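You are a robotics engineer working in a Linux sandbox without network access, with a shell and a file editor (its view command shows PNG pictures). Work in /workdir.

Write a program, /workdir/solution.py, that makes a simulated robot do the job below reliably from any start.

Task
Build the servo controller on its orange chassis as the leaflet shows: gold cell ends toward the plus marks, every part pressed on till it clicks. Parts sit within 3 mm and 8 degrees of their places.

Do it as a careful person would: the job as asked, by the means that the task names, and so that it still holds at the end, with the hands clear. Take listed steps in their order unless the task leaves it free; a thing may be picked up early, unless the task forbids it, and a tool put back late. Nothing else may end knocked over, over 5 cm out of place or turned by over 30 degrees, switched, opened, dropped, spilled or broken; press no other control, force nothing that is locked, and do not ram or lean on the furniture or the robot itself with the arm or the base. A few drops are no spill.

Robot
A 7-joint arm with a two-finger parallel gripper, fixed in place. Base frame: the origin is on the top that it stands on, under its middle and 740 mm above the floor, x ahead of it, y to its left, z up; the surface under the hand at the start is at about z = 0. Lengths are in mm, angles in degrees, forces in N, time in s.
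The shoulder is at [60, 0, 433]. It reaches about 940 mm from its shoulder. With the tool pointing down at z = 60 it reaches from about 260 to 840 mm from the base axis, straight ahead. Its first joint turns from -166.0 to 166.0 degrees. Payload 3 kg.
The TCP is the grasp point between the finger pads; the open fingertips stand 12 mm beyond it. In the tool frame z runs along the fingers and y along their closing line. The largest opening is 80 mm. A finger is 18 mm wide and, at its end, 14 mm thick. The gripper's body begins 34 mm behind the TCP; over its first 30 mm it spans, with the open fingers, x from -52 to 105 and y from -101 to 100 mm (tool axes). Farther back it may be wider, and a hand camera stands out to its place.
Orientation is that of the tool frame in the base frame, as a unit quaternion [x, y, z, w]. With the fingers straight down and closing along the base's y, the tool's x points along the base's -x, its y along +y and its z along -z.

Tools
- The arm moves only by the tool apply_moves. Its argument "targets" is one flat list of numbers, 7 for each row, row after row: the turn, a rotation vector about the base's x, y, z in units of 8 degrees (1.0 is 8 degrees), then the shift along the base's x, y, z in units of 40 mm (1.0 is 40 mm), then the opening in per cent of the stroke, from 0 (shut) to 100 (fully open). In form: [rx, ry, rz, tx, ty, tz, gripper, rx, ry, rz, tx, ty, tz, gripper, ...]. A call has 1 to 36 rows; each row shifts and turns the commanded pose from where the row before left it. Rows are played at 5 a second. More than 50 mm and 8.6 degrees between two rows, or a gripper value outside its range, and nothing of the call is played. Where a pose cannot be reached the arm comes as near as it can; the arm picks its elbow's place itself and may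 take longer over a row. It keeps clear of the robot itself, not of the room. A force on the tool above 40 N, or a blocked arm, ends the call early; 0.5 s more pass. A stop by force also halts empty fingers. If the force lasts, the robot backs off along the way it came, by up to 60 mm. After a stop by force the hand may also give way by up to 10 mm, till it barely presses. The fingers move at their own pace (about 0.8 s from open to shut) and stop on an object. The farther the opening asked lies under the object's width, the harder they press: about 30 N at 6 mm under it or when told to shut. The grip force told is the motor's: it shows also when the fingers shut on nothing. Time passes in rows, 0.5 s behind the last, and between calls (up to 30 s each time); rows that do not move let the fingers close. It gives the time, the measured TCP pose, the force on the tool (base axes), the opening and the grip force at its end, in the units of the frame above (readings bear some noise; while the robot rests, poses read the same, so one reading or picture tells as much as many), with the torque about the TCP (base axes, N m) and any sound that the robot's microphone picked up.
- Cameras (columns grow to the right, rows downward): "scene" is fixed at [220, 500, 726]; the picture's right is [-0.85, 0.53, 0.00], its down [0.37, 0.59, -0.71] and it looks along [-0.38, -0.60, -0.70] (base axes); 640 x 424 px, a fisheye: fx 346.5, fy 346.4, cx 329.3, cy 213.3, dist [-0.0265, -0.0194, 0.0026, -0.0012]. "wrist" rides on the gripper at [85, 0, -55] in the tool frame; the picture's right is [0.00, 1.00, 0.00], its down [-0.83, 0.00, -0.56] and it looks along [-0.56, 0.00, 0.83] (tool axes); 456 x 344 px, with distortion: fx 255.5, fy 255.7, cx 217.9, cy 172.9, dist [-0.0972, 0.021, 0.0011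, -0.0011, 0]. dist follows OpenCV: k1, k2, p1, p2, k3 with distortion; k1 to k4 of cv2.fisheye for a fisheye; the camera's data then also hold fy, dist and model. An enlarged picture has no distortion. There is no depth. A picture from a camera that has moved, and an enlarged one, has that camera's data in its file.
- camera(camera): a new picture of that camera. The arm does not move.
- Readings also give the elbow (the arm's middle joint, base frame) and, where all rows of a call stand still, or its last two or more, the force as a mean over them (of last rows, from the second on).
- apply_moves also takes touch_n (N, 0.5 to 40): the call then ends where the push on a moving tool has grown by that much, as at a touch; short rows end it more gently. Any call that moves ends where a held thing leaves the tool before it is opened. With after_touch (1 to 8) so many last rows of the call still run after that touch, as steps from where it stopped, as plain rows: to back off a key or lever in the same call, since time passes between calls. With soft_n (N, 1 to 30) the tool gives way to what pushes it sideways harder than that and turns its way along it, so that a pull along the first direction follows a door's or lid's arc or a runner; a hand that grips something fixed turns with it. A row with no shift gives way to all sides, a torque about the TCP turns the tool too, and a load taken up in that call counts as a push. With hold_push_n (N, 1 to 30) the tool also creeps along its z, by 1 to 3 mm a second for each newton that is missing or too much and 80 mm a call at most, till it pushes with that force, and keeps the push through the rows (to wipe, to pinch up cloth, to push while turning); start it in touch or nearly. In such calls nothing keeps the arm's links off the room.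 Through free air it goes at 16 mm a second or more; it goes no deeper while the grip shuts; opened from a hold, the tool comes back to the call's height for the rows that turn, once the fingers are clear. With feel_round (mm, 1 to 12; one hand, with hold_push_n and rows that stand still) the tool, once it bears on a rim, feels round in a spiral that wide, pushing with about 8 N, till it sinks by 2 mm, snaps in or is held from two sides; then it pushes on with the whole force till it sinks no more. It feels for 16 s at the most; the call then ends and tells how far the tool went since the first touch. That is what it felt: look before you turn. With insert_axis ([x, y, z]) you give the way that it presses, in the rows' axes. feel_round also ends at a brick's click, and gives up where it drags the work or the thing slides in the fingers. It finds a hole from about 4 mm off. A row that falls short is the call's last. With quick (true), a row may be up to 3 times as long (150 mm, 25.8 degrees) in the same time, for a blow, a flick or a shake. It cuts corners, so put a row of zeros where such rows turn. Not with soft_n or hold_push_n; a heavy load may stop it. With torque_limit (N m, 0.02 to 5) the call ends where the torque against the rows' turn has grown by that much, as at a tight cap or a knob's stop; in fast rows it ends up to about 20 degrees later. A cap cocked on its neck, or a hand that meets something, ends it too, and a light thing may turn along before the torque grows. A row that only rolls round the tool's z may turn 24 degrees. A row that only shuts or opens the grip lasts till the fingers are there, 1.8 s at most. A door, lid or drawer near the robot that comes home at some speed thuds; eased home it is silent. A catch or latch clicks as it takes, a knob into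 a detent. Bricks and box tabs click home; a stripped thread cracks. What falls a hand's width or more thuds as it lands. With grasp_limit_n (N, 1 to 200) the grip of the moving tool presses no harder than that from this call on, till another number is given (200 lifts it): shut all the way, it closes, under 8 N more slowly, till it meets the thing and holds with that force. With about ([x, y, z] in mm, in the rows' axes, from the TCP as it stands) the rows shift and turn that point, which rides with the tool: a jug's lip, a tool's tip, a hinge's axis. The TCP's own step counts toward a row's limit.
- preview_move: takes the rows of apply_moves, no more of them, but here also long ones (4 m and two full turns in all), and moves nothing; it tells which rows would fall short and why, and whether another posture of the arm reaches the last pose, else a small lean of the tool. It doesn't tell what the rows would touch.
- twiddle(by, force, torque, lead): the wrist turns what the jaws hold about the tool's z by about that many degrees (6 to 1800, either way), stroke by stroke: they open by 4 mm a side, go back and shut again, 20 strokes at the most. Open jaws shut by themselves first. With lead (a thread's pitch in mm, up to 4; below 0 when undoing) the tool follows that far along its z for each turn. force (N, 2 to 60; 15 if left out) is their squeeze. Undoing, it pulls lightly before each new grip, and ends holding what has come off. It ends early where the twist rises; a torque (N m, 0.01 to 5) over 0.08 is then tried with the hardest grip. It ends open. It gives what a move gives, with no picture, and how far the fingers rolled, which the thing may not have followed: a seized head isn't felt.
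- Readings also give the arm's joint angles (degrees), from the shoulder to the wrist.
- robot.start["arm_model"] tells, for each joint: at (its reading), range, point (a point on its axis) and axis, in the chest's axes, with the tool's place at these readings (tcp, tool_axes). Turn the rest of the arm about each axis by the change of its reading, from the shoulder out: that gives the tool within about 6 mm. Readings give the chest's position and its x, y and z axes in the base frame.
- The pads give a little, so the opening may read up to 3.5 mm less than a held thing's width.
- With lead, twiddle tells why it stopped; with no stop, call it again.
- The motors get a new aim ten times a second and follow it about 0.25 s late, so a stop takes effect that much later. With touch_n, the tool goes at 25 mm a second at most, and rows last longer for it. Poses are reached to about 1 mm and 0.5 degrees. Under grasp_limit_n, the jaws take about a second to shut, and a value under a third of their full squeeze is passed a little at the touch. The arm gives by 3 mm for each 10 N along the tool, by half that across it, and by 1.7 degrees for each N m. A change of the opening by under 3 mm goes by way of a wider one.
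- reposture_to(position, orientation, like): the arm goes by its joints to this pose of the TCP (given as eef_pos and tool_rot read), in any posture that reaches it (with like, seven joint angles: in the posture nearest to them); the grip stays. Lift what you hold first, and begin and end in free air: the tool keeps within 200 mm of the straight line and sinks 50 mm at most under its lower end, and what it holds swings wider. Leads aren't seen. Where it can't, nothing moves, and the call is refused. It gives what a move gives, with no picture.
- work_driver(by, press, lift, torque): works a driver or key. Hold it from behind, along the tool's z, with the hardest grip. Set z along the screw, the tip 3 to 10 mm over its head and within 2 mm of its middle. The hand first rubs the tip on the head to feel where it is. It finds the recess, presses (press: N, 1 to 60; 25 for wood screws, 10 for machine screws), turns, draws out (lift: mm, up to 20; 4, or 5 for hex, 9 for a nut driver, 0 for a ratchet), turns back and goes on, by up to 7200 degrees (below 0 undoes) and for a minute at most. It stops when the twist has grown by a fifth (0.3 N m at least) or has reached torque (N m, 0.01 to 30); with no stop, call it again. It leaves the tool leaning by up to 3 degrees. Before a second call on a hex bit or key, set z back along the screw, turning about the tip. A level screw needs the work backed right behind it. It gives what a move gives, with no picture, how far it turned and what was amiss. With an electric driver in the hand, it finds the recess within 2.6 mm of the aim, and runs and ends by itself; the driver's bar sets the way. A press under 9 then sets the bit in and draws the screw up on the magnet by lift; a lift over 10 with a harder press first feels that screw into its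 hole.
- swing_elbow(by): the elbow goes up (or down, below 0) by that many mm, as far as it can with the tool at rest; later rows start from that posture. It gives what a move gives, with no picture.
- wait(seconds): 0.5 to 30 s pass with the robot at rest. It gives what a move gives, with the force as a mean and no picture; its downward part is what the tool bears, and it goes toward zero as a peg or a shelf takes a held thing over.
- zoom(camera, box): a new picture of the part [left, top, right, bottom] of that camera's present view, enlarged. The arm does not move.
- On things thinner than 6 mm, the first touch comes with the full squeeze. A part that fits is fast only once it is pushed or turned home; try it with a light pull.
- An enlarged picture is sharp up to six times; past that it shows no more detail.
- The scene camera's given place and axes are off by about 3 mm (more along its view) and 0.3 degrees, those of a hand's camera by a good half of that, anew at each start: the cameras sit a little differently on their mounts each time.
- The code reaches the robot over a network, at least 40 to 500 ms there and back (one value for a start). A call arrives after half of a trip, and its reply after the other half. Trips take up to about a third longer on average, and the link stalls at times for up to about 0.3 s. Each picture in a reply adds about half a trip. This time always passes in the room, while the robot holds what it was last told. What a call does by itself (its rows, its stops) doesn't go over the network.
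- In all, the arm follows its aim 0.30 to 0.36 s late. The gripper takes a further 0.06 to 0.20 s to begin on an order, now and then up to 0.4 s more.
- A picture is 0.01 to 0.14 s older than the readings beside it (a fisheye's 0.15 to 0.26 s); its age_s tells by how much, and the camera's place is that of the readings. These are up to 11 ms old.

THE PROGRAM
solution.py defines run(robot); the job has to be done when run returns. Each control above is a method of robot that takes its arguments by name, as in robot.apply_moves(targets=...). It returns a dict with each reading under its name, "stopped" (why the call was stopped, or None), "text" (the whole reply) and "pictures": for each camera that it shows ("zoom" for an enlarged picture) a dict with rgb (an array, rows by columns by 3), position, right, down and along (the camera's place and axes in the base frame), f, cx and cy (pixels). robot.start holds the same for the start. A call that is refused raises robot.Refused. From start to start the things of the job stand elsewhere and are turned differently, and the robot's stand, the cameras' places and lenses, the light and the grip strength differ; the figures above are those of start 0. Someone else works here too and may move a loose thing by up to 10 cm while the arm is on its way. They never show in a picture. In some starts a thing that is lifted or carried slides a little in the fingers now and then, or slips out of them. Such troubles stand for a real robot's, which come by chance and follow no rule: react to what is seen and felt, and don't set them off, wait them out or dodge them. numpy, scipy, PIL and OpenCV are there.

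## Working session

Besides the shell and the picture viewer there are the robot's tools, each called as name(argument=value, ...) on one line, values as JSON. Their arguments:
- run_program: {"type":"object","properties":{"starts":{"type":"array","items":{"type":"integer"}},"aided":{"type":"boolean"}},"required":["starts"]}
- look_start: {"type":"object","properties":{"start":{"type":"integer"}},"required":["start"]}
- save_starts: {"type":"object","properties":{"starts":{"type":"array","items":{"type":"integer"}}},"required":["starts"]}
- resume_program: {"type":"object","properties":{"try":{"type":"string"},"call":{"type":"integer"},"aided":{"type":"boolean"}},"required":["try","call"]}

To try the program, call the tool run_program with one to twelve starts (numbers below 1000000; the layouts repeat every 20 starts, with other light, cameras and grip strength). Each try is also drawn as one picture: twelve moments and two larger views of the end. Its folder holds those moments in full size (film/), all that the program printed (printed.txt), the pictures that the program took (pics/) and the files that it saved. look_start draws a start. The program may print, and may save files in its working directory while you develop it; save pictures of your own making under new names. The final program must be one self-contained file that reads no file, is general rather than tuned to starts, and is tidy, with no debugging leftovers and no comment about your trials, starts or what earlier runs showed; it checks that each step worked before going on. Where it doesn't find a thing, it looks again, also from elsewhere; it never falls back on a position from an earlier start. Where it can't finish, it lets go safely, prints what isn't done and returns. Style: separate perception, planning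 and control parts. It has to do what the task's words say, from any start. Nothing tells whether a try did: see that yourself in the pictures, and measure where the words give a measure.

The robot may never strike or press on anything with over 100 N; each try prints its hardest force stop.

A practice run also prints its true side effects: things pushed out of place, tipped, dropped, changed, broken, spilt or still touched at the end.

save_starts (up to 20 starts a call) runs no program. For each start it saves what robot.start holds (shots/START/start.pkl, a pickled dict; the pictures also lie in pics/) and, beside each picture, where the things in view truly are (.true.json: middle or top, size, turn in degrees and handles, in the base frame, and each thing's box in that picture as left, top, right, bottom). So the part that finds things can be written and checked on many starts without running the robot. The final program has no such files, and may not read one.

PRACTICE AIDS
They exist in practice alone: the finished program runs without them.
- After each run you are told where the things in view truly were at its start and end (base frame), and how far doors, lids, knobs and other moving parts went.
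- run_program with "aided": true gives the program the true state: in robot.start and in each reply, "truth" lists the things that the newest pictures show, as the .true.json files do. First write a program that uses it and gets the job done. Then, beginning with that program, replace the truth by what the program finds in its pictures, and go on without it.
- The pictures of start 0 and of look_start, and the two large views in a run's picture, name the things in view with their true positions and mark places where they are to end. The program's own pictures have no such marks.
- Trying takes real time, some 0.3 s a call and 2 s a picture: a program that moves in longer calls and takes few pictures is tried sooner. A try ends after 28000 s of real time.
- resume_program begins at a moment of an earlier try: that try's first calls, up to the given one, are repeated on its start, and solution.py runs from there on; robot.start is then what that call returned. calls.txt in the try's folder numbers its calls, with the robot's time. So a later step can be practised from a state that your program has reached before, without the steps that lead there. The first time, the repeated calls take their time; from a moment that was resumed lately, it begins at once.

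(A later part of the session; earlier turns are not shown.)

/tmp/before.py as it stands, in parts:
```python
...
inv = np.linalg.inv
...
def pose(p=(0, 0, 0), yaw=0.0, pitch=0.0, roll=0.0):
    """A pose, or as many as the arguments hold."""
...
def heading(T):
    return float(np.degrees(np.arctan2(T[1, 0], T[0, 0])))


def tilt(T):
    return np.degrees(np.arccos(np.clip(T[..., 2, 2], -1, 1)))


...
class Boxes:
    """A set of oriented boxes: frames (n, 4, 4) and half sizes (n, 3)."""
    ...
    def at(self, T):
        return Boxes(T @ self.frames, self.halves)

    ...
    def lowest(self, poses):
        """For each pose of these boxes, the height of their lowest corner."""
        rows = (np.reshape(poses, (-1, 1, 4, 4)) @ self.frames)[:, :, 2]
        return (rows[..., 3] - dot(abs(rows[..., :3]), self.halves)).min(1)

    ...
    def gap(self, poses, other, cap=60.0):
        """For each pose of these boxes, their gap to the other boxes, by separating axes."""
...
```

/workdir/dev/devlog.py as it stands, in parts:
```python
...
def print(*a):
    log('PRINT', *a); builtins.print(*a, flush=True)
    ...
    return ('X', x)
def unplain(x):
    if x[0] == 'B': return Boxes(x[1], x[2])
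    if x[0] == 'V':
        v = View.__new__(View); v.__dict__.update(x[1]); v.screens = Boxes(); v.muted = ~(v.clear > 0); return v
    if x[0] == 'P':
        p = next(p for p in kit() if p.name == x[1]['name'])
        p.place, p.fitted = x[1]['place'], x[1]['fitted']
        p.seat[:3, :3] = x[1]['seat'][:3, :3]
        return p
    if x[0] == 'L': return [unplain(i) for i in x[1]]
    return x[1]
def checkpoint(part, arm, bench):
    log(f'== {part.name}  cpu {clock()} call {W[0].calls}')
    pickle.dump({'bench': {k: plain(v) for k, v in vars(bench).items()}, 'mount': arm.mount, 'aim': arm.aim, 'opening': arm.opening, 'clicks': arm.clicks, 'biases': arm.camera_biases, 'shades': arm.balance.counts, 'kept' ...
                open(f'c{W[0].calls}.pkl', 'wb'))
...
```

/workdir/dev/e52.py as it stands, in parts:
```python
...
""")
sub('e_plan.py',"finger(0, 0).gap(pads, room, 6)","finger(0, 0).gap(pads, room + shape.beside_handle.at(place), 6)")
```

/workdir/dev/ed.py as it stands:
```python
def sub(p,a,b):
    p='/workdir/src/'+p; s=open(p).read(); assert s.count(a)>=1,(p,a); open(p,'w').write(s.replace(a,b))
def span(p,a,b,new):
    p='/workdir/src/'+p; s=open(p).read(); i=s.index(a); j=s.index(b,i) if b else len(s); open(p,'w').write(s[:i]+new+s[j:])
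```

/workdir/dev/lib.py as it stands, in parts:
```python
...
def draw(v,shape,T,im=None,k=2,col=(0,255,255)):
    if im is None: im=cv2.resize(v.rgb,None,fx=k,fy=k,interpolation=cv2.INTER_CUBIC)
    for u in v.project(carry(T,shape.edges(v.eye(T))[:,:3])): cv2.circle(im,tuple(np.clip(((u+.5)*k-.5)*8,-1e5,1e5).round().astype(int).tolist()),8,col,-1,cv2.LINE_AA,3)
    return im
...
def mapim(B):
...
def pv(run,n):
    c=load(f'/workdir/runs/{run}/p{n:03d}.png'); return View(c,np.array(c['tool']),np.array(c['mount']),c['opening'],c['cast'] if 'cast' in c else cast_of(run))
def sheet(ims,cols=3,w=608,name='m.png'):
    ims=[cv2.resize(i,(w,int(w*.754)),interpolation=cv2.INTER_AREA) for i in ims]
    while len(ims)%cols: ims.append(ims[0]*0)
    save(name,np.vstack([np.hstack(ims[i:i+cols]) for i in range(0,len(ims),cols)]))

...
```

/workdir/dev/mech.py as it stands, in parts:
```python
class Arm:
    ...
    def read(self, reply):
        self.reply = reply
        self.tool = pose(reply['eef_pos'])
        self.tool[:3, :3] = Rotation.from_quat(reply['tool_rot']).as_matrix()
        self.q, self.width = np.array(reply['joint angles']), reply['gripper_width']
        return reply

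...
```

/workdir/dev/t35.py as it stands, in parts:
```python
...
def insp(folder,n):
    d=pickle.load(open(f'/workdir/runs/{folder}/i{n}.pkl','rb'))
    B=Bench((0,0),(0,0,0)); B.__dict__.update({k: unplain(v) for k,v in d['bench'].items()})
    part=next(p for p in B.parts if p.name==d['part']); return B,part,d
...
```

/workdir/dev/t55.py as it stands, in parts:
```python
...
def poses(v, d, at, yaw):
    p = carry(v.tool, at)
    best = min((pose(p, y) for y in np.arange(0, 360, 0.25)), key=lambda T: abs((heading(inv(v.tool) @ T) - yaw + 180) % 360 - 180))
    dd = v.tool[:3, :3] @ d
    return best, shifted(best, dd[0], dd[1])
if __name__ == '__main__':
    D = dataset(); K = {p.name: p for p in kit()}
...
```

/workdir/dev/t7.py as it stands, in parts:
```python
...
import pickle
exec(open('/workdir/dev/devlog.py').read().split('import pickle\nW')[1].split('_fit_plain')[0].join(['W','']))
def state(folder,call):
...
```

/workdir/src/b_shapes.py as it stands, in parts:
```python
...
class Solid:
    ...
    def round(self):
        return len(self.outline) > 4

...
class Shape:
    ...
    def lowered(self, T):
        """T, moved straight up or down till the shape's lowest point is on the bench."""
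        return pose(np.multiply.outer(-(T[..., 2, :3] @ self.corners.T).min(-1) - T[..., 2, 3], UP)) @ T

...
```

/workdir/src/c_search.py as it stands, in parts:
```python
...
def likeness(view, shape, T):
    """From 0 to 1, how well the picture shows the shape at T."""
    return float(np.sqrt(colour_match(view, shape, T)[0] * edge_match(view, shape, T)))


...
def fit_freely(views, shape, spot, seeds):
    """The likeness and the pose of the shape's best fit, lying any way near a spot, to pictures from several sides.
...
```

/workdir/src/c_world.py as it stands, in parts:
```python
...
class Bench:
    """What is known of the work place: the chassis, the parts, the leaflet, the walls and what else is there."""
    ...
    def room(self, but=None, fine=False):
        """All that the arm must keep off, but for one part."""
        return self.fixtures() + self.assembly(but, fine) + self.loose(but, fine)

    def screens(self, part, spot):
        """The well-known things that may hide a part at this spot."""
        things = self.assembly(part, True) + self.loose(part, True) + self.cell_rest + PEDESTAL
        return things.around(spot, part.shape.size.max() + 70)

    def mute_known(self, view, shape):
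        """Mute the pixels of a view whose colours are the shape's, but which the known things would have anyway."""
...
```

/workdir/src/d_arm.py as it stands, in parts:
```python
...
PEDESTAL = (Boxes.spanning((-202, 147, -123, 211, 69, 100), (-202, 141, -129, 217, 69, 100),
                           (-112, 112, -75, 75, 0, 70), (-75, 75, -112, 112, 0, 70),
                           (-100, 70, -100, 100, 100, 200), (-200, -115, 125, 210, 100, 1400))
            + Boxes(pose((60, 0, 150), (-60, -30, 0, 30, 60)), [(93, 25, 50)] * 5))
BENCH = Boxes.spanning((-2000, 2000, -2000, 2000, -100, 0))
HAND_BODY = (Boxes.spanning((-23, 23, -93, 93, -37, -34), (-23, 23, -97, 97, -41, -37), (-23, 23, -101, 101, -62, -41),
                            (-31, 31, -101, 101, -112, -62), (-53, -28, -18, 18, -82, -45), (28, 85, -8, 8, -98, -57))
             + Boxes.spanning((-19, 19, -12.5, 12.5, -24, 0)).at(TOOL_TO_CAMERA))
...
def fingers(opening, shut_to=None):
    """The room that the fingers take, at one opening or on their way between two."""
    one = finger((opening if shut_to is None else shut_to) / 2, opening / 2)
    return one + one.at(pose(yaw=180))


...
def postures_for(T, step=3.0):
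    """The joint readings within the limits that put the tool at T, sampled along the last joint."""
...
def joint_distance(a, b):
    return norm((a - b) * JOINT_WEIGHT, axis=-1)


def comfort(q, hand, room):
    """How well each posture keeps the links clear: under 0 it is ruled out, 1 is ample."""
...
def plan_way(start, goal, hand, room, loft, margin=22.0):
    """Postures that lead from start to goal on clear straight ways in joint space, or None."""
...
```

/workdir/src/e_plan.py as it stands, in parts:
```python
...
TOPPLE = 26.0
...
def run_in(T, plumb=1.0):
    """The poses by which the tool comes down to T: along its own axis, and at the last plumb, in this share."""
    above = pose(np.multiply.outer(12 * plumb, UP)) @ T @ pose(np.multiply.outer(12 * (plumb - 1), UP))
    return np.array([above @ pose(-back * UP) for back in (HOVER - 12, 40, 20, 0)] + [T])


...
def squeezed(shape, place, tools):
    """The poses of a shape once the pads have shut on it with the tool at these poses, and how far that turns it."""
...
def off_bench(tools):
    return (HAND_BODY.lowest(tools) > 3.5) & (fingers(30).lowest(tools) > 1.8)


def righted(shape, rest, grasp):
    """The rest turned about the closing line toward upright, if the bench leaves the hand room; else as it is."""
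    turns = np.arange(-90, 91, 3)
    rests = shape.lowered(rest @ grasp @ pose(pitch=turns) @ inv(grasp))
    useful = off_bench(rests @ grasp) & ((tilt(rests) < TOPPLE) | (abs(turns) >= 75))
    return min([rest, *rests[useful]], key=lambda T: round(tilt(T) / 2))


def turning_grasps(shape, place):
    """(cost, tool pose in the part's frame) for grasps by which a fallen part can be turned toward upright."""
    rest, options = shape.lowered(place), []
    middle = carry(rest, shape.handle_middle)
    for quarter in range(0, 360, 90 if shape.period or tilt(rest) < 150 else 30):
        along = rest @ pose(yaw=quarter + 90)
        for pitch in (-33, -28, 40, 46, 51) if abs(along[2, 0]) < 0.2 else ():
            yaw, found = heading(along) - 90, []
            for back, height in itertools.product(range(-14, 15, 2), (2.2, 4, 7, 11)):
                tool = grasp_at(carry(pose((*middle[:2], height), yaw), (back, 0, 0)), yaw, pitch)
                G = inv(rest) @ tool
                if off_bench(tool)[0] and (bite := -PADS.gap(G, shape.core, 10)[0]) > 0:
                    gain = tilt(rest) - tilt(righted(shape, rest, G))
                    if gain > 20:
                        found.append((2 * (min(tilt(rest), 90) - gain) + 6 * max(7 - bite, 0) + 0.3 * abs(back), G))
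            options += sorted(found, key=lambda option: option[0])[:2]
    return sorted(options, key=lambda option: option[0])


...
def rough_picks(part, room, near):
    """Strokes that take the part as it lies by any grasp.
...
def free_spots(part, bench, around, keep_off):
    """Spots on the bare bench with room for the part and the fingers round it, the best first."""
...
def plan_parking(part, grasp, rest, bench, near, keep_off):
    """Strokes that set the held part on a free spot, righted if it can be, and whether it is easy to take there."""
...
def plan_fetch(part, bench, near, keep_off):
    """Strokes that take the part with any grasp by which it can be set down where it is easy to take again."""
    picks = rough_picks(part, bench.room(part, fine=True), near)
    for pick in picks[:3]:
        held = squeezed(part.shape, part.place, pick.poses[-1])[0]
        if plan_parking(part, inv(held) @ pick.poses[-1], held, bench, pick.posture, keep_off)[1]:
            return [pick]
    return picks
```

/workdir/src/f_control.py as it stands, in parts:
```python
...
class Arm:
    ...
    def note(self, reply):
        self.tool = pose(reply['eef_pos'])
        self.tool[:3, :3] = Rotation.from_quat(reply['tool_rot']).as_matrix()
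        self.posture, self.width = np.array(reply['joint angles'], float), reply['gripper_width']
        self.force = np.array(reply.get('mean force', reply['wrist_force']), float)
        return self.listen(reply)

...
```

```bash
cd /workdir/dev; export OMP_NUM_THREADS=1; export PYTHONPATH=.:$PYTHONPATH; sed -n 60,100p lib.py | cut -c1-160; cat > t60.py <<'E'
from lib import *
import pickle
src = open('devlog.py').read()
exec(src[src.index('def unplain'):src.index('def checkpoint')])
def bench_at(run, call):
    d = pickle.load(open(f'/workdir/runs/{run}/c{call}.pkl', 'rb'))
    b = Bench((0, 0), (0, 0, 0)); b.__dict__.update({k: unplain(v) for k, v in d['bench'].items()})
    return b, d
if __name__ == '__main__':
    b, d = bench_at('061_start116', 673)
    part = b.parts[8]; print(part.place[:3, 3], heading(part.place))
    v = pv('061_start116', 180); tool = v.tool
    print(tool[:3, 3], heading(tool), np.degrees(np.arccos(-tool[2, 2])))
    place = part.place.copy(); grasp = inv(place) @ tool
    b.note(part, None)
    up = run_in(tool)[0]
    qs = postures_for(up); q = qs[joint_distance(qs, np.array([-58., 33, -4, 148, 29, 52, -2])).argmin()]; print(q)
    strokes, easy = plan_parking(part, grasp, place, b, q, Boxes())
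    print(len(strokes), easy, [(s.posture.round(), s.target[:2, 3]) for s in strokes])
    load = part.shape.bounds.at(inv(grasp)); hand = HAND_BODY + fingers(17) + load
    print('gaps', hand.gap(up, b.room() + BENCH), hand.gap(up, PEDESTAL), comfort(q[None], hand, b.room()))
    for s in strokes:
        print(plan_way(q, s.posture, hand, b.room(), 80))
    print(free_spots(part, b, up[:3, 3] * (1, 1, 0), Boxes()))
    cv2.imwrite('m.png', mapim(b)[..., ::-1])
E
python t60.py
```

```text
def sheet(ims,cols=3,w=608,name='m.png'):
    ims=[cv2.resize(i,(w,int(w*.754)),interpolation=cv2.INTER_AREA) for i in ims]
    while len(ims)%cols: ims.append(ims[0]*0)
    save(name,np.vstack([np.hstack(ims[i:i+cols]) for i in range(0,len(ims),cols)]))

import functools
@functools.cache
def cast_of(run):
    w=WhiteBalance()
    for n in range(1,7): w.learn(load(f'/workdir/runs/{run}/p{n:03d}.png')['rgb'])
    return w.cast
[ 202.75 -114.67    4.39] -88.86548241224415
[ 204.68 -121.94   20.74] 90.82306717958762 51.51720928153479
[-58.19  32.66  -2.91 148.17  29.52  51.57  -2.  ]
0 False []
gaps [42.09] [35.96] [1.]
[array([ 140., -376.,    0.]), array([ 212., -256.,    0.]), array([  68., -376.,    0.]), array([ 140., -304.,    0.]), array([  68., -304.,    0.])]
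```

```bash
cd /workdir; grep -rhoE 'passed its limit at [0-9.]+ N' runs/*/log.txt runs/*/printed.txt | sort | uniq -c; grep -rlE 'passed its limit' runs/*/log.txt | tr '\n' ' '; cd dev; export OMP_NUM_THREADS=1; export PYTHONPATH=.:$PYTHONPATH; python - <<'E'
from ed import *
span('e_plan.py', 'def righted', 'def turning_grasps', '''def righted(shape, rest, grasp):
    """The rest turned about the closing line toward upright; else as little as keeps the hand's body off the bench."""
    turns = np.array(sorted(range(-90, 91, 3), key=abs))
    rests = shape.lowered(rest @ grasp @ pose(pitch=turns) @ inv(grasp))
    least = rests[(HAND_BODY.lowest(rests @ grasp) > 3.2).argmax()]
    useful = off_bench(rests @ grasp) & ((tilt(rests) < TOPPLE) | (abs(turns) >= 75))
    return min([least, *rests[useful]], key=lambda T: round(tilt(T) / 2))


''')
E
python t60.py; ls t5[0-4].py; head -30 t54.py | cut -c1-200
```

```text
     10 passed its limit at 40 N
      3 passed its limit at 43 N
      3 passed its limit at 44 N
runs/041_start64/log.txt runs/045_start92/log.txt runs/060_start102/log.txt runs/061_start112/log.txt [ 202.75 -114.67    4.39] -88.86548241224415
[ 204.68 -121.94   20.74] 90.82306717958762 51.51720928153479
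[-58.19  32.66  -2.91 148.17  29.52  51.57  -2.  ]
2 True [(array([ -47.,   31.,   -9.,  152., -120.,   46.,    7.]), array([ 140.05, -375.91])), (array([-76.,  30., -11., 160., 152.,  59.,   1.]), array([ 139.95, -375.91]))]
gaps [42.09] [35.96] [1.]
[array([-68.45,  16.61,  -2.32, 164.23, -38.84,  -1.06,   7.  ]), array([ -46.69,   31.16,   -9.12,  152.25, -120.48,   45.82,    7.  ])]
[array([-43.21,  16.39,  -4.53, 163.36,  76.96,   1.31,  34.  ]), array([-76.32,  30.16, -11.3 , 159.73, 151.74,  59.46,   1.  ])]
[array([ 140., -376.,    0.]), array([ 212., -256.,    0.]), array([  68., -376.,    0.]), array([ 140., -304.,    0.]), array([  68., -304.,    0.])]
t50.py
t51.py
t52.py
t53.py
t54.py
from t50 import *
from multiprocessing import Pool
def one(c):
    r,i,name,near,t=c
    B,part,d=insp(r,i); views=[pv(r,n) for n in d['pics']][::-1]; shape=part.shape
    for v in views: v.screens=B.screens(part,d['spot']); B.mute_known(v,part.shape)
    s,T=fit_freely(views,part.shape,d['spot'],[])
    e=norm(carry(T,part.shape.middle)-t[0]) if t else 999
    ev=sum(evidence(v,shape,T,np.zeros((1,3)),1000)[0] for v in views)/sum(shape.faces(v.eye(T))[2].sum() for v in views)
    return r,i,name,near,round(s,2),round(e,1),round(float(tilt(T))),round(ev,2),round(float(shape.core.gap(T,views[0].screens,10)[0]),1),carry(inv(B.chassis)@T,shape.middle).round()
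if __name__=='__main__':
    C=pickle.load(open('cases.pkl','rb'))
    with Pool(2) as p: R=p.map(one,C,1)
    pickle.dump(R,open('all.pkl','wb'))
```

```bash
cd /workdir/dev; export PYTHONPATH=.:$PYTHONPATH; python - <<'E'
from ed import *
span('e_plan.py', '    picks = rough_picks(part, bench.room(part, fine=True), near)\n    for pick', None, '''    picks, passable = rough_picks(part, bench.room(part, fine=True), near), []
    for pick in picks[:3]:
        held = squeezed(part.shape, part.place, pick.poses[-1])[0]
        puts, handy = plan_parking(part, inv(held) @ pick.poses[-1], held, bench, pick.posture, keep_off)
        if handy:
            return [pick]
        passable += [pick] if puts else []
    return passable or picks
''')
E
cd ..; awk '/== buzzer/{p=1} /== first/{p=0} p' runs/061_start122/log.txt | grep -v -E 'Could not|DEV|REFUSED' | sed 's/array//g' | cut -c1-150 | head -70
```

```text
[116] == buzzer  cpu 25 call 403
[118]  hover 0.86 59 31 [   8.   28.   30.  155. -109.   11.   70.] T[ 0.9 -0.5 -0.8] yaw -0.0 tilt 0
[120]   z [-0.   0.6 -0.6] 0.89
[122]   shut 14.3 [-0.  -0.6 -0.1] [ 0.2  0.1 -0. ] [ 0.  0. -0.] 0.81 T[ 0.2 -0.2  0.8] yaw -0.0 tilt 0 in tool [ 0.5  0.  26.2] -112.7
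[122]  seat 13 [ -14.   19.  -15.  160. -145.   -8.  -40.] centred by [-0.  0.  0.]
[122]     call 429 None stopped in row 3: the held thing left the tool; the commanded pose is now the measured one [ 0.2 -0.2  0.1]
[122]     short 429 [-1.   0.2  0.1] [ 0.2 -0.2  0.1] [ 0.   0.  -0.9] [0. 0. 0.] [ -34.4   32.9    2.7  155.3 -144.5    3.8  -44.9] 
[122] PRINT Trouble with the buzzer: the fingers have shut.
[122] PRINT The buzzer is no longer in the fingers.
[123] TRUTH [('buzzer', ([ -0.1, -32. ,  33.6]), 0)]
[124]   seek buzzer [(0.82, ([317., -21.,  36.])), (0.77, ([ 296., -104.,   36.])), (0.75, ([318., -50.,  36.]))]
[132]   inspect 0.45 [311.2 -25.9  34.2] tilt 62 T[-73.2 -24.1  -0.2] yaw 0.0 tilt 0 cpu 34
[133]   seek buzzer [(0.77, ([ 296., -104.,   36.])), (0.75, ([318., -50.,  36.])), (0.74, ([ 302., -178.,    8.]))]
[141]   inspect 0.34 [312.7 -88.6  27.9] tilt 104 T[-74.7  38.6   6.1] yaw -0.0 tilt 0 cpu 41
[142]   seek buzzer [(0.75, ([318., -50.,  36.])), (0.75, ([516., 518.,   8.])), (0.74, ([ 302., -178.,    8.]))]
[150]   inspect 0.42 [314.6 -19.3  23.8] tilt 9 T[-76.6 -30.7  10.2] yaw 0.0 tilt 0 cpu 47
[151]   seek buzzer [(0.75, ([516., 518.,   8.])), (0.74, ([ 302., -178.,    8.])), (0.73, ([308.,  -6.,  52.]))]
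[152]   seek buzzer [(0.74, ([ 302., -178.,    8.])), (0.73, ([308.,  -6.,  52.])), (0.73, ([322., 499.,   8.]))]
[160]   inspect 0.3 [ 297.8 -169.7    9.8] tilt 57 T[-59.8 119.7  24.2] yaw -0.0 tilt 0 cpu 53
[161]   seek buzzer [(0.73, ([308.,  -6.,  52.])), (0.73, ([197., 422.,   8.])), (0.73, ([322., 499.,   8.]))]
[169]   inspect 0.46 [311.1 -23.7  33.7] tilt 48 T[-73.1 -26.3   0.3] yaw 0.0 tilt 0 cpu 60
[170]   seek buzzer [(0.73, ([197., 422.,   8.])), (0.73, ([322., 499.,   8.])), (0.73, ([250., 499.,   8.]))]
[178]   inspect 0.43 [198.4 420.7  25.9] tilt 3 T[  39.6 -470.7    8.1] yaw -0.0 tilt 0 cpu 67
[179]   seek buzzer [(0.8, ([297., -34.,  43.])), (0.73, ([322., 499.,   8.])), (0.73, ([250., 499.,   8.]))]
[187]   inspect 0.41 [315.1 -18.2  27.6] tilt 165 T[-77.1 -31.8   6.4] yaw -0.0 tilt 0 cpu 73
[188]   seek buzzer [(0.73, ([322., 499.,   8.])), (0.73, ([250., 499.,   8.])), (0.71, ([316., -88.,  36.]))]
[189]   seek buzzer [(0.73, ([250., 499.,   8.])), (0.71, ([316., -88.,  36.])), (0.68, ([540., 517.,   8.]))]
[190]   seek buzzer [(0.74, ([276., 448.,   8.])), (0.74, ([277., 380.,   8.])), (0.71, ([316., -88.,  36.]))]
[198]   inspect 0.55 [270.8 445.4   7. ] tilt 88 T[ -32.8 -495.4   27. ] yaw -0.0 tilt 0 cpu 81
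[199]   seek buzzer [(0.74, ([277., 380.,   8.])), (0.71, ([316., -88.,  36.])), (0.7, ([314., -83.,  36.]))]
[207]   inspect 0.55 [290.6 381.5  23.5] tilt 10 T[ -52.6 -431.5   10.5] yaw 0.0 tilt 0 cpu 88
[208]   seek buzzer [(0.71, ([316., -88.,  36.])), (0.7, ([314., -83.,  36.])), (0.68, ([540., 517.,   8.]))]
[216]   inspect 0.57 [ 297.9 -103.3   36.9] tilt 164 T[-59.9  53.3  -2.9] yaw 0.0 tilt 0 cpu 95
[217]   seek buzzer [(0.68, ([540., 517.,   8.])), (0.68, ([285., 499.,   8.])), (0.64, ([289.,  -8.,  43.]))]
[218]   seek buzzer [(0.68, ([285., 499.,   8.])), (0.64, ([289.,  -8.,  43.])), (0.64, ([210., 498.,   8.]))]
[219]   seek buzzer [(0.67, ([ 272., -176.,    8.])), (0.64, ([289.,  -8.,  43.])), (0.64, ([210., 498.,   8.]))]
[227]   inspect 0.26 [ 275.8 -169.5   13.3] tilt 110 T[-37.8 119.5  20.7] yaw 0.0 tilt 0 cpu 102
[227]   seek buzzer [(0.64, ([289.,  -8.,  43.])), (0.64, ([210., 498.,   8.])), (0.62, ([229., 498.,   8.]))]
[235]   inspect 0.44 [315.7 -19.8  23.8] tilt 13 T[-77.7 -30.2  10.2] yaw 0.0 tilt 0 cpu 108
[235]   seek buzzer [(0.64, ([210., 498.,   8.])), (0.62, ([229., 498.,   8.])), (0.6, ([237., -50.,  32.]))]
[235]   seek buzzer [(0.6, ([237., -50.,  32.])), (0.57, ([659., 512.,   8.])), (0.53, ([ 297., -127.,   36.]))]
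[243]   inspect 0.51 [237.8 -50.4  33.9] tilt 2 T[0.2 0.4 0.1] yaw 0.0 tilt 0 cpu 115
[243]   seek buzzer [(0.57, ([659., 512.,   8.])), (0.53, ([ 297., -127.,   36.])), (0.52, ([297., -59.,  40.]))]
[243] PRINT Trouble with the buzzer: it was not found.
[244]   seek buzzer [(0.75, ([ 301., -177.,    8.])), (0.64, ([315., -21.,  36.])), (0.64, ([ 271., -176.,    8.]))]
[252]   inspect 0.19 [ 292.8 -169.2    9.4] tilt 39 T[-54.8 119.2  24.6] yaw -0.0 tilt 0 cpu 121
[253]   seek buzzer [(0.76, ([316., -20.,  35.])), (0.7, ([310.,  -5.,  51.])), (0.64, ([315., -21.,  36.]))]
[261]   inspect 0.49 [309.9 -20.9  34.7] tilt 61 T[-71.9 -29.1  -0.7] yaw -0.0 tilt 0 cpu 127
[262]   seek buzzer [(0.73, ([194., 418.,   8.])), (0.7, ([310.,  -5.,  51.])), (0.68, ([295.,  -8.,  41.]))]
[270]   inspect 0.44 [199.6 424.7  19.1] tilt 41 T[  38.4 -474.7   14.9] yaw -0.0 tilt 0 cpu 134
[271]   seek buzzer [(0.71, ([ 297., -105.,   36.])), (0.7, ([310.,  -5.,  51.])), (0.68, ([295.,  -8.,  41.]))]
[279]   inspect 0.41 [315.5 -87.6  24.8] tilt 168 T[-77.5  37.6   9.2] yaw 0.0 tilt 0 cpu 141
[280]   seek buzzer [(0.7, ([310.,  -5.,  51.])), (0.68, ([295.,  -8.,  41.])), (0.64, ([283., 373.,   8.]))]
[288]   inspect 0.41 [314.4 -14.5  31.8] tilt 37 T[-76.4 -35.5   2.2] yaw 0.0 tilt 0 cpu 148
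[289]   seek buzzer [(0.64, ([283., 373.,   8.])), (0.64, ([ 271., -176.,    8.])), (0.62, ([286., 374.,   8.]))]
[297]   inspect 0.49 [286.  380.5  30.5] tilt 104 T[ -48.  -430.5    3.5] yaw -0.0 tilt 0 cpu 154
[298]   seek buzzer [(0.64, ([ 271., -176.,    8.])), (0.6, ([237., -50.,  32.])), (0.6, ([300., -33.,  44.]))]
[306]   inspect 0.26 [ 274.6 -169.6   10. ] tilt 113 T[-36.6 119.6  24. ] yaw 0.0 tilt 0 cpu 160
[307]   seek buzzer [(0.83, ([317., -50.,  36.])), (0.79, ([317., -90.,  36.])), (0.6, ([237., -50.,  32.]))]
[315]   inspect 0.48 [309.5 -17.8  33.1] tilt 49 T[-71.5 -32.2   0.9] yaw -0.0 tilt 0 cpu 167
[316]   seek buzzer [(0.79, ([317., -90.,  36.])), (0.6, ([237., -50.,  32.])), (0.6, ([300., -33.,  44.]))]
[324]   inspect 0.36 [316.3 -91.4  24.7] tilt 172 T[-78.3  41.4   9.3] yaw -0.0 tilt 0 cpu 174
[325]   seek buzzer [(0.6, ([237., -50.,  32.])), (0.6, ([300., -33.,  44.])), (0.59, ([269., 458.,   8.]))]
[333]   inspect 0.56 [238.2 -50.3  34. ] tilt 2 T[-0.2  0.3 -0. ] yaw -0.0 tilt 0 cpu 181
[334]   seek buzzer [(0.74, ([274., 452.,   8.])), (0.6, ([300., -33.,  44.])), (0.59, ([269., 458.,   8.]))]
[340]   inspect 0.44 [269.3 445.4  17.2] tilt 20 T[ -31.3 -495.4   16.8] yaw 0.0 tilt 0 cpu 186
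[341]   seek buzzer [(0.6, ([300., -33.,  44.])), (0.53, ([ 292., -126.,   36.])), (0.49, ([285., -13.,  57.]))]
[349]   inspect 0.42 [314.2 -20.1  24.1] tilt 8 T[-76.2 -29.9   9.9] yaw 0.0 tilt 0 cpu 193
[350]   seek buzzer [(0.53, ([ 292., -126.,   36.])), (0.49, ([285., -13.,  57.])), (0.46, ([276., -42.,  36.]))]
[358]   inspect 0.39 [294.7 -82.4  33.3] tilt 110 T[-56.7  32.4   0.7] yaw 0.0 tilt 0 cpu 199
```

```bash
cd /workdir; awk '/== buzzer/{p=1} /== first/{p=0} p' runs/061_start122/log.txt | grep -v -E 'Could not|DEV|REFUSED|  seek' | sed 's/array//g' | cut -c1-150 | tail -n +33; grep -n -A32 'def fit_freely' src/c_search.py; grep -n -A22 '^def likeness' src/c_vision.py
```

```text
[324]   inspect 0.36 [316.3 -91.4  24.7] tilt 172 T[-78.3  41.4   9.3] yaw -0.0 tilt 0 cpu 174
[333]   inspect 0.56 [238.2 -50.3  34. ] tilt 2 T[-0.2  0.3 -0. ] yaw -0.0 tilt 0 cpu 181
[340]   inspect 0.44 [269.3 445.4  17.2] tilt 20 T[ -31.3 -495.4   16.8] yaw 0.0 tilt 0 cpu 186
[349]   inspect 0.42 [314.2 -20.1  24.1] tilt 8 T[-76.2 -29.9   9.9] yaw 0.0 tilt 0 cpu 193
[358]   inspect 0.39 [294.7 -82.4  33.3] tilt 110 T[-56.7  32.4   0.7] yaw 0.0 tilt 0 cpu 199
[367]   inspect 0.4 [314.6 -22.5  24.4] tilt 22 T[-76.6 -27.5   9.6] yaw 0.0 tilt 0 cpu 206
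[376]   inspect 0.45 [299.3 -64.8  37.6] tilt 94 T[-61.3  14.8  -3.6] yaw 0.0 tilt 0 cpu 212
[385]   inspect 0.62 [238.4 -50.1  34.2] tilt 1 T[-0.4  0.1 -0.2] yaw 0.0 tilt 0 cpu 219
[393]   inspect 0.5 [300.4  -4.2  31.2] tilt 66 T[-62.4 -45.8   2.8] yaw -0.0 tilt 0 cpu 225
[393]     call 1006 snap None [0.1 0.1 0.8]
[393]    force before/after 1.0 [0.1 0.1 0.8] z 5.6
[393]   press buzzer [-0.3 -0.2 -1.4] [0.1 0.1 0.8] 1
200:def fit_freely(views, shape, spot, seeds):
201-    """The likeness and the pose of the shape's best fit, lying any way near a spot, to pictures from several sides.
202-
203-    It is tried on each of its sides and askew; the best guesses are improved by colour, then by their edges. A fit that
204-    is sunk in the bench or in a known thing counts for less.
205-    """
206-    def climb(T, shifts, most=150):
207-        scores = sum(evidence(view, shape, T, shifts, most) for view in views)
208-        return scores.max(), shifted(T, *shifts[scores.argmax()])
209-
210-    def wander(T, turn):
211-        fit = climb(T, size / 14 * near)
212-        for share in np.geomspace(1, 0.2, 20):
213-            turned = moved_by(fit[1], shape, (3, 4, 5), share * CHANCE.normal(0, turn, 3), np.eye(3))
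214-            fit = max(fit, climb(turned, share * size / 14 * near), key=score_of)
215-        return fit[1]
216-
217-    def polish(T):
218-        T = refine(shape, T, views, (3 + size / 40, 3, 3, 2, 2, 1.5, 1, 0.6), ALL_MOVES)
219-        sunk = -min(carry(T, shape.corners)[:, 2].min() + 1.5, shape.core.gap(T, views[0].screens)[0] + 3.5, 0)
220-        return np.mean(sorted(likeness(view, shape, T) for view in views)[-3:]) - 0.06 * sunk, T
221-
222-    size, points, near = shape.size.max(), spot + 3 * lattice(10), lattice(1)
223-    points = points[points[:, 2] > shape.size.min() / 2 - 2]
224-    centre = points[sum(view.lookup(newness(view, shape, spot), view.project(points)) for view in views).argmax()]
225-    wide, square = (3 + size / 22) * lattice(4), []
226-    for side, sector in itertools.product(SIDES[:{0: 3, 180: 4, 360: 6}[shape.period]], range(0, 360, 60)):
227-        rests = shape.lowered(pose(centre, sector + np.arange(0, 60, 15)) @ side @ pose(-shape.middle))
228-        shifts = wide + max(centre[2] - carry(rests[0], shape.middle)[2], 0) * UP
229-        square.append(max((climb(T, shifts[shifts[:, 2] > -2], 40) for T in rests), key=score_of))
230-    askew = [climb(T @ pose(-shape.middle), size / 10 * lattice(2), 60)
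231-             for T in pose(centre, *CHANCE.uniform(-180, 180, (3, 120)))]
232-    fits = seeds + [wander(T, turn) for guesses, turn in ((square, 4), (askew, 14))
```

```bash
cd /workdir/dev; export OMP_NUM_THREADS=1; export PYTHONPATH=.:$PYTHONPATH; cat t50.py | head -20 | cut -c1-200; cat > t61.py <<'E'
from t50 import *
r, i = '061_start122', 243
B, part, d = insp(r, i); views = [pv(r, n) for n in d['pics']][::-1]
for v in views: v.screens = B.screens(part, d['spot']); B.mute_known(v, part.shape)
s, T = fit_freely(views, part.shape, d['spot'], [B.chassis @ part.seat])
print(s, [round(likeness(v, part.shape, T), 2) for v in views])
sheet([draw(v, part.shape, T) for v in views], 4, 400)
E
python t61.py
```

```text
"""regression set for fit_freely"""
from t35 import *
import os,glob
NAME={'hood':'controller hood','first cell':'lithium cell','second cell':'lithium cell'}
def cases():
    out=[]
    for f in sorted(glob.glob('/workdir/runs/*/i*.pkl')):
        r,i=f.split('/')[-2],int(f.split('/')[-1][1:-4])
        try: d=pickle.load(open(f,'rb'))
        except Exception as e: continue
        if not d.get('truth') or len(d['pics'])<2 or not all(os.path.exists(f'/workdir/runs/{r}/p{n:03d}.png') for n in d['pics']): continue
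        shape=next(p.shape for p in kit() if p.name==d['part'])
        t=[x for x in d['truth'] if x['name']==NAME.get(d['part'],d['part'])]
        t=min(t,key=lambda x:norm(x['centre']-d['spot'])) if t else None
        near=t is not None and norm((t['centre']-d['spot'])[:2])<10+shape.size.max()/2
        out.append((r,i,d['part'],near,None if t is None else (t['centre'],t['tilt'])))
    return out
if __name__=='__main__':
    c=cases(); pickle.dump(c,open('cases.pkl','wb'))
    import collectionsTraceback (most recent call last):
  File "/workdir/dev/t61.py", line 5, in <module>
    s, T = fit_freely(views, part.shape, d['spot'], [B.chassis @ part.seat])
           ~~~~~~~~~~^^^^^^^^^^^^^^^^^^^^^^^^^^^^^^^^^^^^^^^^^^^^^^^^^^^^^^^
  File "c_search", line 224, in fit_freely
AttributeError: 'int' object has no attribute 'argmax'
```

View /workdir/dev/m.png

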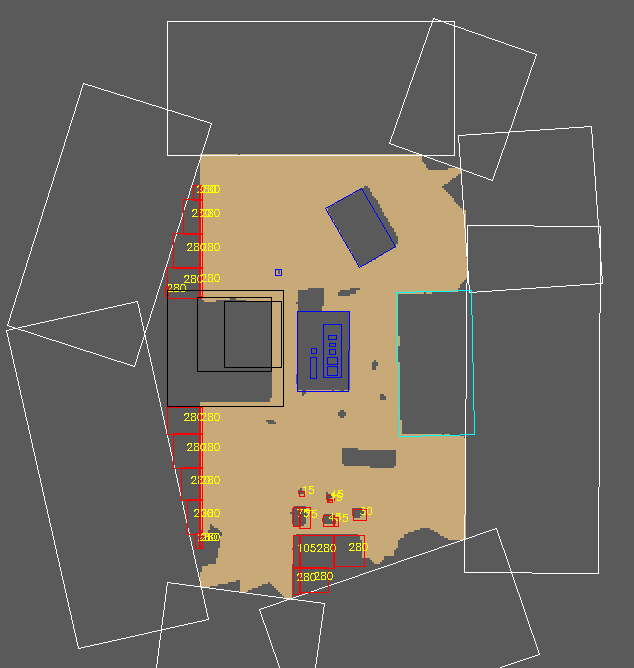

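```bash
cd /workdir/dev; export OMP_NUM_THREADS=1; export PYTHONPATH=.:$PYTHONPATH; sed -i 's/, 243$/, 333/' t61.py; python t61.py; sed -n 95,212p ../src/c_vision.py
```

```text
0.5489193065886432 [0.8, 0.44, 0.24, 0.4]
        xy = seen = (np.asarray(pixels, float) - self.centre) / self.focal
        for _ in range(8):
            xy = xy + seen - self.distort(xy)
        rays = np.concatenate([xy, np.ones_like(xy[..., :1])], -1) @ self.camera[:3, :3].T
        return self.camera[:3, 3] + rays * (z - self.camera[2, 3]) / np.minimum(rays[..., 2:], -0.05)

    def pixels_per_mm(self, point):
        return self.focal[0] / max(carry(inv(self.camera), point)[2], 1.0)

    def shows(self, pixels, border=1):
        inside = ((pixels >= border) & (pixels <= np.array([self.width, self.height]) - 1 - border)).all(-1)
        return inside & self.lookup(self.clear, pixels)

    def tells(self, pixels):
        return self.shows(pixels) & ~self.lookup(self.muted, pixels)

    def unscreened(self, points):
        return ~self.screens.hide(points, self.camera[:3, 3], -0.7)

    def lookup(self, image, pixels):
        return image[np.clip(np.rint(pixels[..., 1]), 0, self.height - 1).astype(int),
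                     np.clip(np.rint(pixels[..., 0]), 0, self.width - 1).astype(int)]

    def profiles(self, pixels, blur):
        """The picture's colours at these pixels, blurred, on a scale that suits dark and bright places alike."""
        if blur not in self.blurs:
            self.blurs[blur] = cv2.GaussianBlur(np.sqrt(self.rgb.astype(np.float32) + 8), (0, 0), blur)
        at = [pixels[..., 1], pixels[..., 0]]
        return np.stack([map_coordinates(self.blurs[blur][..., k], at, order=1, mode='nearest') for k in range(3)], -1)

    def eye(self, T):
        return carry(inv(T), self.camera[:3, 3])


@dataclass
class EdgeMatch:
    """Edge samples of a shape, and the edges of one picture that were found across them."""
    view: View
    rows: np.ndarray
    targets: np.ndarray
    normals: np.ndarray
    weights: np.ndarray

    def misses(self, T, camera=None):
        return dot(self.view.project(carry(T, self.rows[:, :3]), camera) - self.targets, self.normals)


def match_edges(view, shape, T, reach):
    """Look across each visible edge, up to reach mm either way, for the picture's sharpest change."""
    scale = view.pixels_per_mm(carry(T, shape.middle))
    rows = shape.edges(view.eye(T), details=reach < 1.7 and scale > 1.2)
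    rows = rows[view.shows(view.project(carry(T, rows[:, :3])), 3) & view.unscreened(carry(T, rows[:, :3]))]
    pixels = view.project(carry(T, rows[:, :3]))
    normals = unit(view.project(carry(T, rows[:, :3] + rows[:, 3:6])) - pixels) @ [[0, 1], [-1, 0]]
    span = max(reach * scale, 2.0)
    step = max(span / 14, 0.5)
    offsets = np.arange(-np.ceil(span / step) - 1, np.ceil(span / step) + 1.5) * step
    blur = 0.7 if step < 0.9 else 1.5 if step < 2 else 3.0
    colours = view.profiles(pixels[:, None] + offsets[:, None] * normals[:, None], blur)
    change = norm(colours[:, 2:] - colours[:, :-2], axis=-1) / (2 * step) * max(blur, 1.0)
    peak = (change[:, 1:-1] >= change[:, 2:]) & (change[:, 1:-1] >= change[:, :-2])
    merit = peak * np.minimum(change[:, 1:-1], 0.7 + 0.3 * change[:, 1:-1]) * np.exp(-(offsets[2:-2] / span) ** 2)
    best, each = merit.argmax(1) + 1, np.arange(len(rows))
    before, at, after = (change[each, best + k] for k in (-1, 0, 1))
    between = np.clip(0.5 * (after - before) / np.maximum(2 * at - before - after, 1e-6), -1, 1)
    found = offsets[best + 1] + step * between
    weights = np.clip((at - 0.1) / 0.5, 0, 1) * (merit.max(1, initial=0) > 0)
    return EdgeMatch(view, rows, pixels + found[:, None] * normals, normals, weights)


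def robust_solve(misses, weights, spread, stiffness):
    """The parameters that make misses(parameters) small, with outliers played down; stiffness holds them near 0."""
    x = np.zeros(len(stiffness))
    now = misses(x)
    slopes = np.stack([(misses(step) - now) / 0.01 for step in 0.01 * np.eye(len(x))], -1)
    for widen in (4, 2, 1.4, 1, 1, 1):
        w = weights / (1 + ((now + slopes @ x) / (spread * widen)) ** 2) ** 2
        x = -np.linalg.solve((slopes.T * w) @ slopes + np.diag(stiffness), (slopes.T * w) @ now)
    return x


def moved_by(T, shape, moves, amounts, axes):
    """T after small moves about the shape's middle; moves 0 to 2 shift along these axes, 3 to 5 turn round them."""
    step, pivot = np.zeros(6), pose(carry(T, shape.middle))
    step[list(moves)], pivot[:3, :3] = amounts, axes
    return pivot @ twist(step) @ inv(pivot) @ T


def refine(shape, T, views, reaches, moves=LEVEL_MOVES, axes=np.eye(3)):
    """Move a shape until its edges lie on those of the pictures."""
    for reach in reaches:
        matches = [match_edges(view, shape, T, reach) for view in views]
        spreads = [max(0.3 * reach * view.pixels_per_mm(carry(T, shape.middle)), 0.7) for view in views]

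        def misses(x):
            return np.concatenate([m.misses(moved_by(T, shape, moves, x, axes)) for m in matches])

        amounts = robust_solve(misses, np.concatenate([m.weights for m in matches]),
                               np.repeat(spreads, [len(m.rows) for m in matches]), np.full(len(moves), 0.5))
        T = moved_by(T, shape, moves, amounts, axes)
    return T


def calibrate(shape, T, views, mount):
    """The pose of a fixed shape and the camera's pose on the hand, from pictures taken from all round, near and far."""
    for reach in (10, 8, 6, 5, 4, 3, 1.6, 1.2, 0.8, 0.6):
        matches = [match_edges(view, shape, T, reach) for view in views]
        moves = (0, 1, 2, 5)

        def misses(x):
            moved = moved_by(T, shape, moves, x[6:], np.eye(3))
            return np.concatenate([m.misses(moved, m.view.camera @ twist(x[:6])) for m in matches])

        x = robust_solve(misses, np.concatenate([m.weights for m in matches]), max(0.6 * reach, 0.6), np.full(10, 0.5))
        T, mount = moved_by(T, shape, moves, x[6:], np.eye(3)), mount @ twist(x[:6])
        for view in views:
            view.camera = view.tool @ mount
    return T, mount
```

View /workdir/dev/m.png

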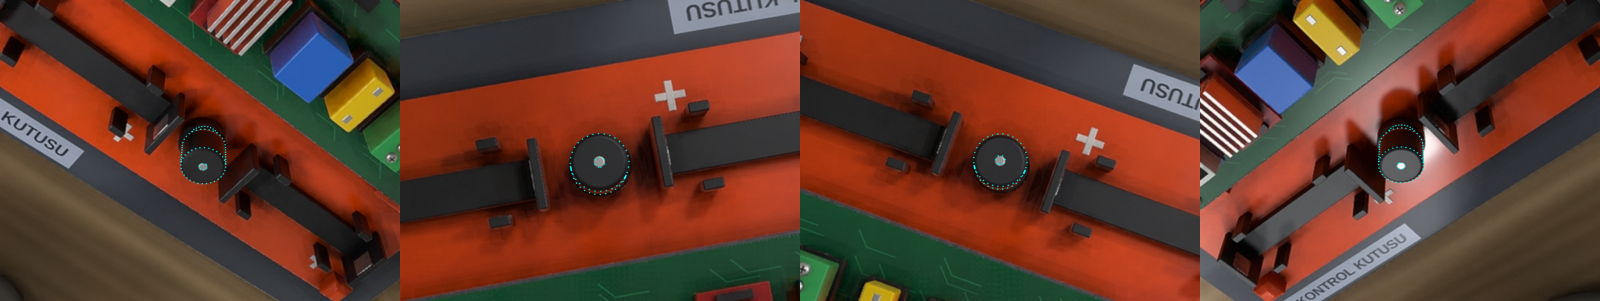

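```bash
cd /workdir; sed -n 1,75p src/c_search.py; sed -n 232,240p src/c_search.py
```

```text
# ======================================================================================
# Perception: finding things
# ======================================================================================

SURE, GOOD, LIKELY = 0.78, 0.68, 0.6

# The turns that lay a shape on each of its sides; for a shape with a shorter period, the last ones add nothing.
SIDES = pose(pitch=(0, 180, 90, 0, 270, 0), roll=(0, 0, 0, 90, 0, 270))


def score_of(fit):
    return fit[0]


def blobs(view, shape, colour=None, but=Boxes()):
    """The places where the picture has a patch, of the shape's colour or the given one, about as large as the shape."""
    patches = ((view.classes & (colour or shape.colour)) > 0) & ~view.muted & ~view.covered(but, 2.0)
    joint = max(int(min(shape.size) * view.focal[0] / view.camera[2, 3] / 2), 1) if shape is DRIVER else 1
    patches = cv2.morphologyEx(patches.astype(np.uint8), cv2.MORPH_CLOSE, np.ones((joint, joint)))
    _, _, stats, centres = cv2.connectedComponentsWithStats(patches)
    spots = view.on_level(centres[1:], shape.middle[2])
    areas = stats[1:, cv2.CC_STAT_AREA] / np.array([view.pixels_per_mm(spot) ** 2 for spot in spots])
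    shares = areas / np.prod(np.sort(shape.size)[1:])
    return spots[(shares > (0.04 if shape is DRIVER else 0.15)) & (shares < 4) & (stats[1:, cv2.CC_STAT_AREA] >= 5)]


def on_wood(view, shape, spot):
    """Whether the picture shows the bench's wood round a shape at this spot."""
    rings = np.array([disc(spot, shape.size.max() / 2 + gap) for gap in (14, 30)]).reshape(-1, 2)
    pixels = view.project(np.c_[rings, np.zeros(len(rings))])
    return ((view.lookup(view.classes, pixels) & WOOD) > 0)[view.shows(pixels)].sum() >= 7


def colour_match(view, shape, T, shifts=np.zeros((1, 3)), most=1000):
    """For each shift of T, from 0 to 1: the faces have their colours, and the shape's colour ends at its outline."""
    points, colours, squareness = shape.faces(view.eye(T))
    centre, points = carry(T, shape.middle), carry(T, points)
    seen, (weights, agreement) = view.unscreened(points), np.zeros((2, len(shifts)))
    for colour in np.unique(colours):
        group = np.nonzero(colours == colour)[0]
        weight, group = squareness[group].sum() ** 0.4, group[:most]
        pixels = view.project(points[group] + shifts[:, None])
        shown = (view.tells(pixels) & seen[group]) * squareness[group] * weight / squareness[group].sum()
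        weights += shown.sum(1)
        agreement += (shown * ((view.lookup(view.classes, pixels) & colour) > 0)).sum(1)
    around = outline(view, shape, T, 2 + 0.02 * shape.size.max() * view.pixels_per_mm(centre))
    around = around + (view.project(centre + shifts) - view.project(centre))[:, None]
    shown = view.tells(around)
    spill = (shown & ((view.lookup(view.classes, around) & shape.colour) > 0)).sum(1) / np.maximum(shown.sum(1), 1)
    in_sight = (view.tells(view.project(points[:30] + shifts[:, None])) & seen[:30]).mean(1)
    return agreement / np.maximum(weights, 1e-6) * (1 - 0.6 * spill) * np.minimum(2 * in_sight, 1)


def outline(view, shape, T, gap):
    """Pixels all round the shape's picture, gap pixels outside it."""
    hull = cv2.convexHull(view.project(carry(T, shape.corners)).astype(np.float32))[:, 0]
    sides = np.roll(hull, -1, 0) - hull
    ends = np.cumsum(norm(sides, axis=1))
    along = (np.arange(40) + 0.5) / 40 * ends[-1]
    side = np.searchsorted(ends, along)
    way = unit(sides[side])
    return hull[side] + sides[side] - way * (ends[side] - along)[:, None] + gap * way @ [[0, -1], [1, 0]]


def edge_match(view, shape, T):
    """The share of the shape's edges that the picture shows in their place."""
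    match = match_edges(view, shape, T, 1.5)
    tolerance = max(0.45 * view.pixels_per_mm(carry(T, shape.middle)), 0.8)
    hits = np.minimum(2 * match.weights, 1) * np.exp(-(match.misses(T) / tolerance) ** 4)
    return float(hits.sum() / max(len(hits), 20))


def likeness(view, shape, T):
    fits = seeds + [wander(T, turn) for guesses, turn in ((square, 4), (askew, 14))
                    for _, T in sorted(guesses, key=score_of)[-12:]]
    best = max(map(polish, fits), key=score_of)
    for _ in range(8):
        nudge = CHANCE.normal(size=6) * np.repeat((1 + size / 80, 2 + 100 / size), 3)
        best = max(best, polish(moved_by(best[1], shape, ALL_MOVES, nudge, np.eye(3))), key=score_of)
    return best
```

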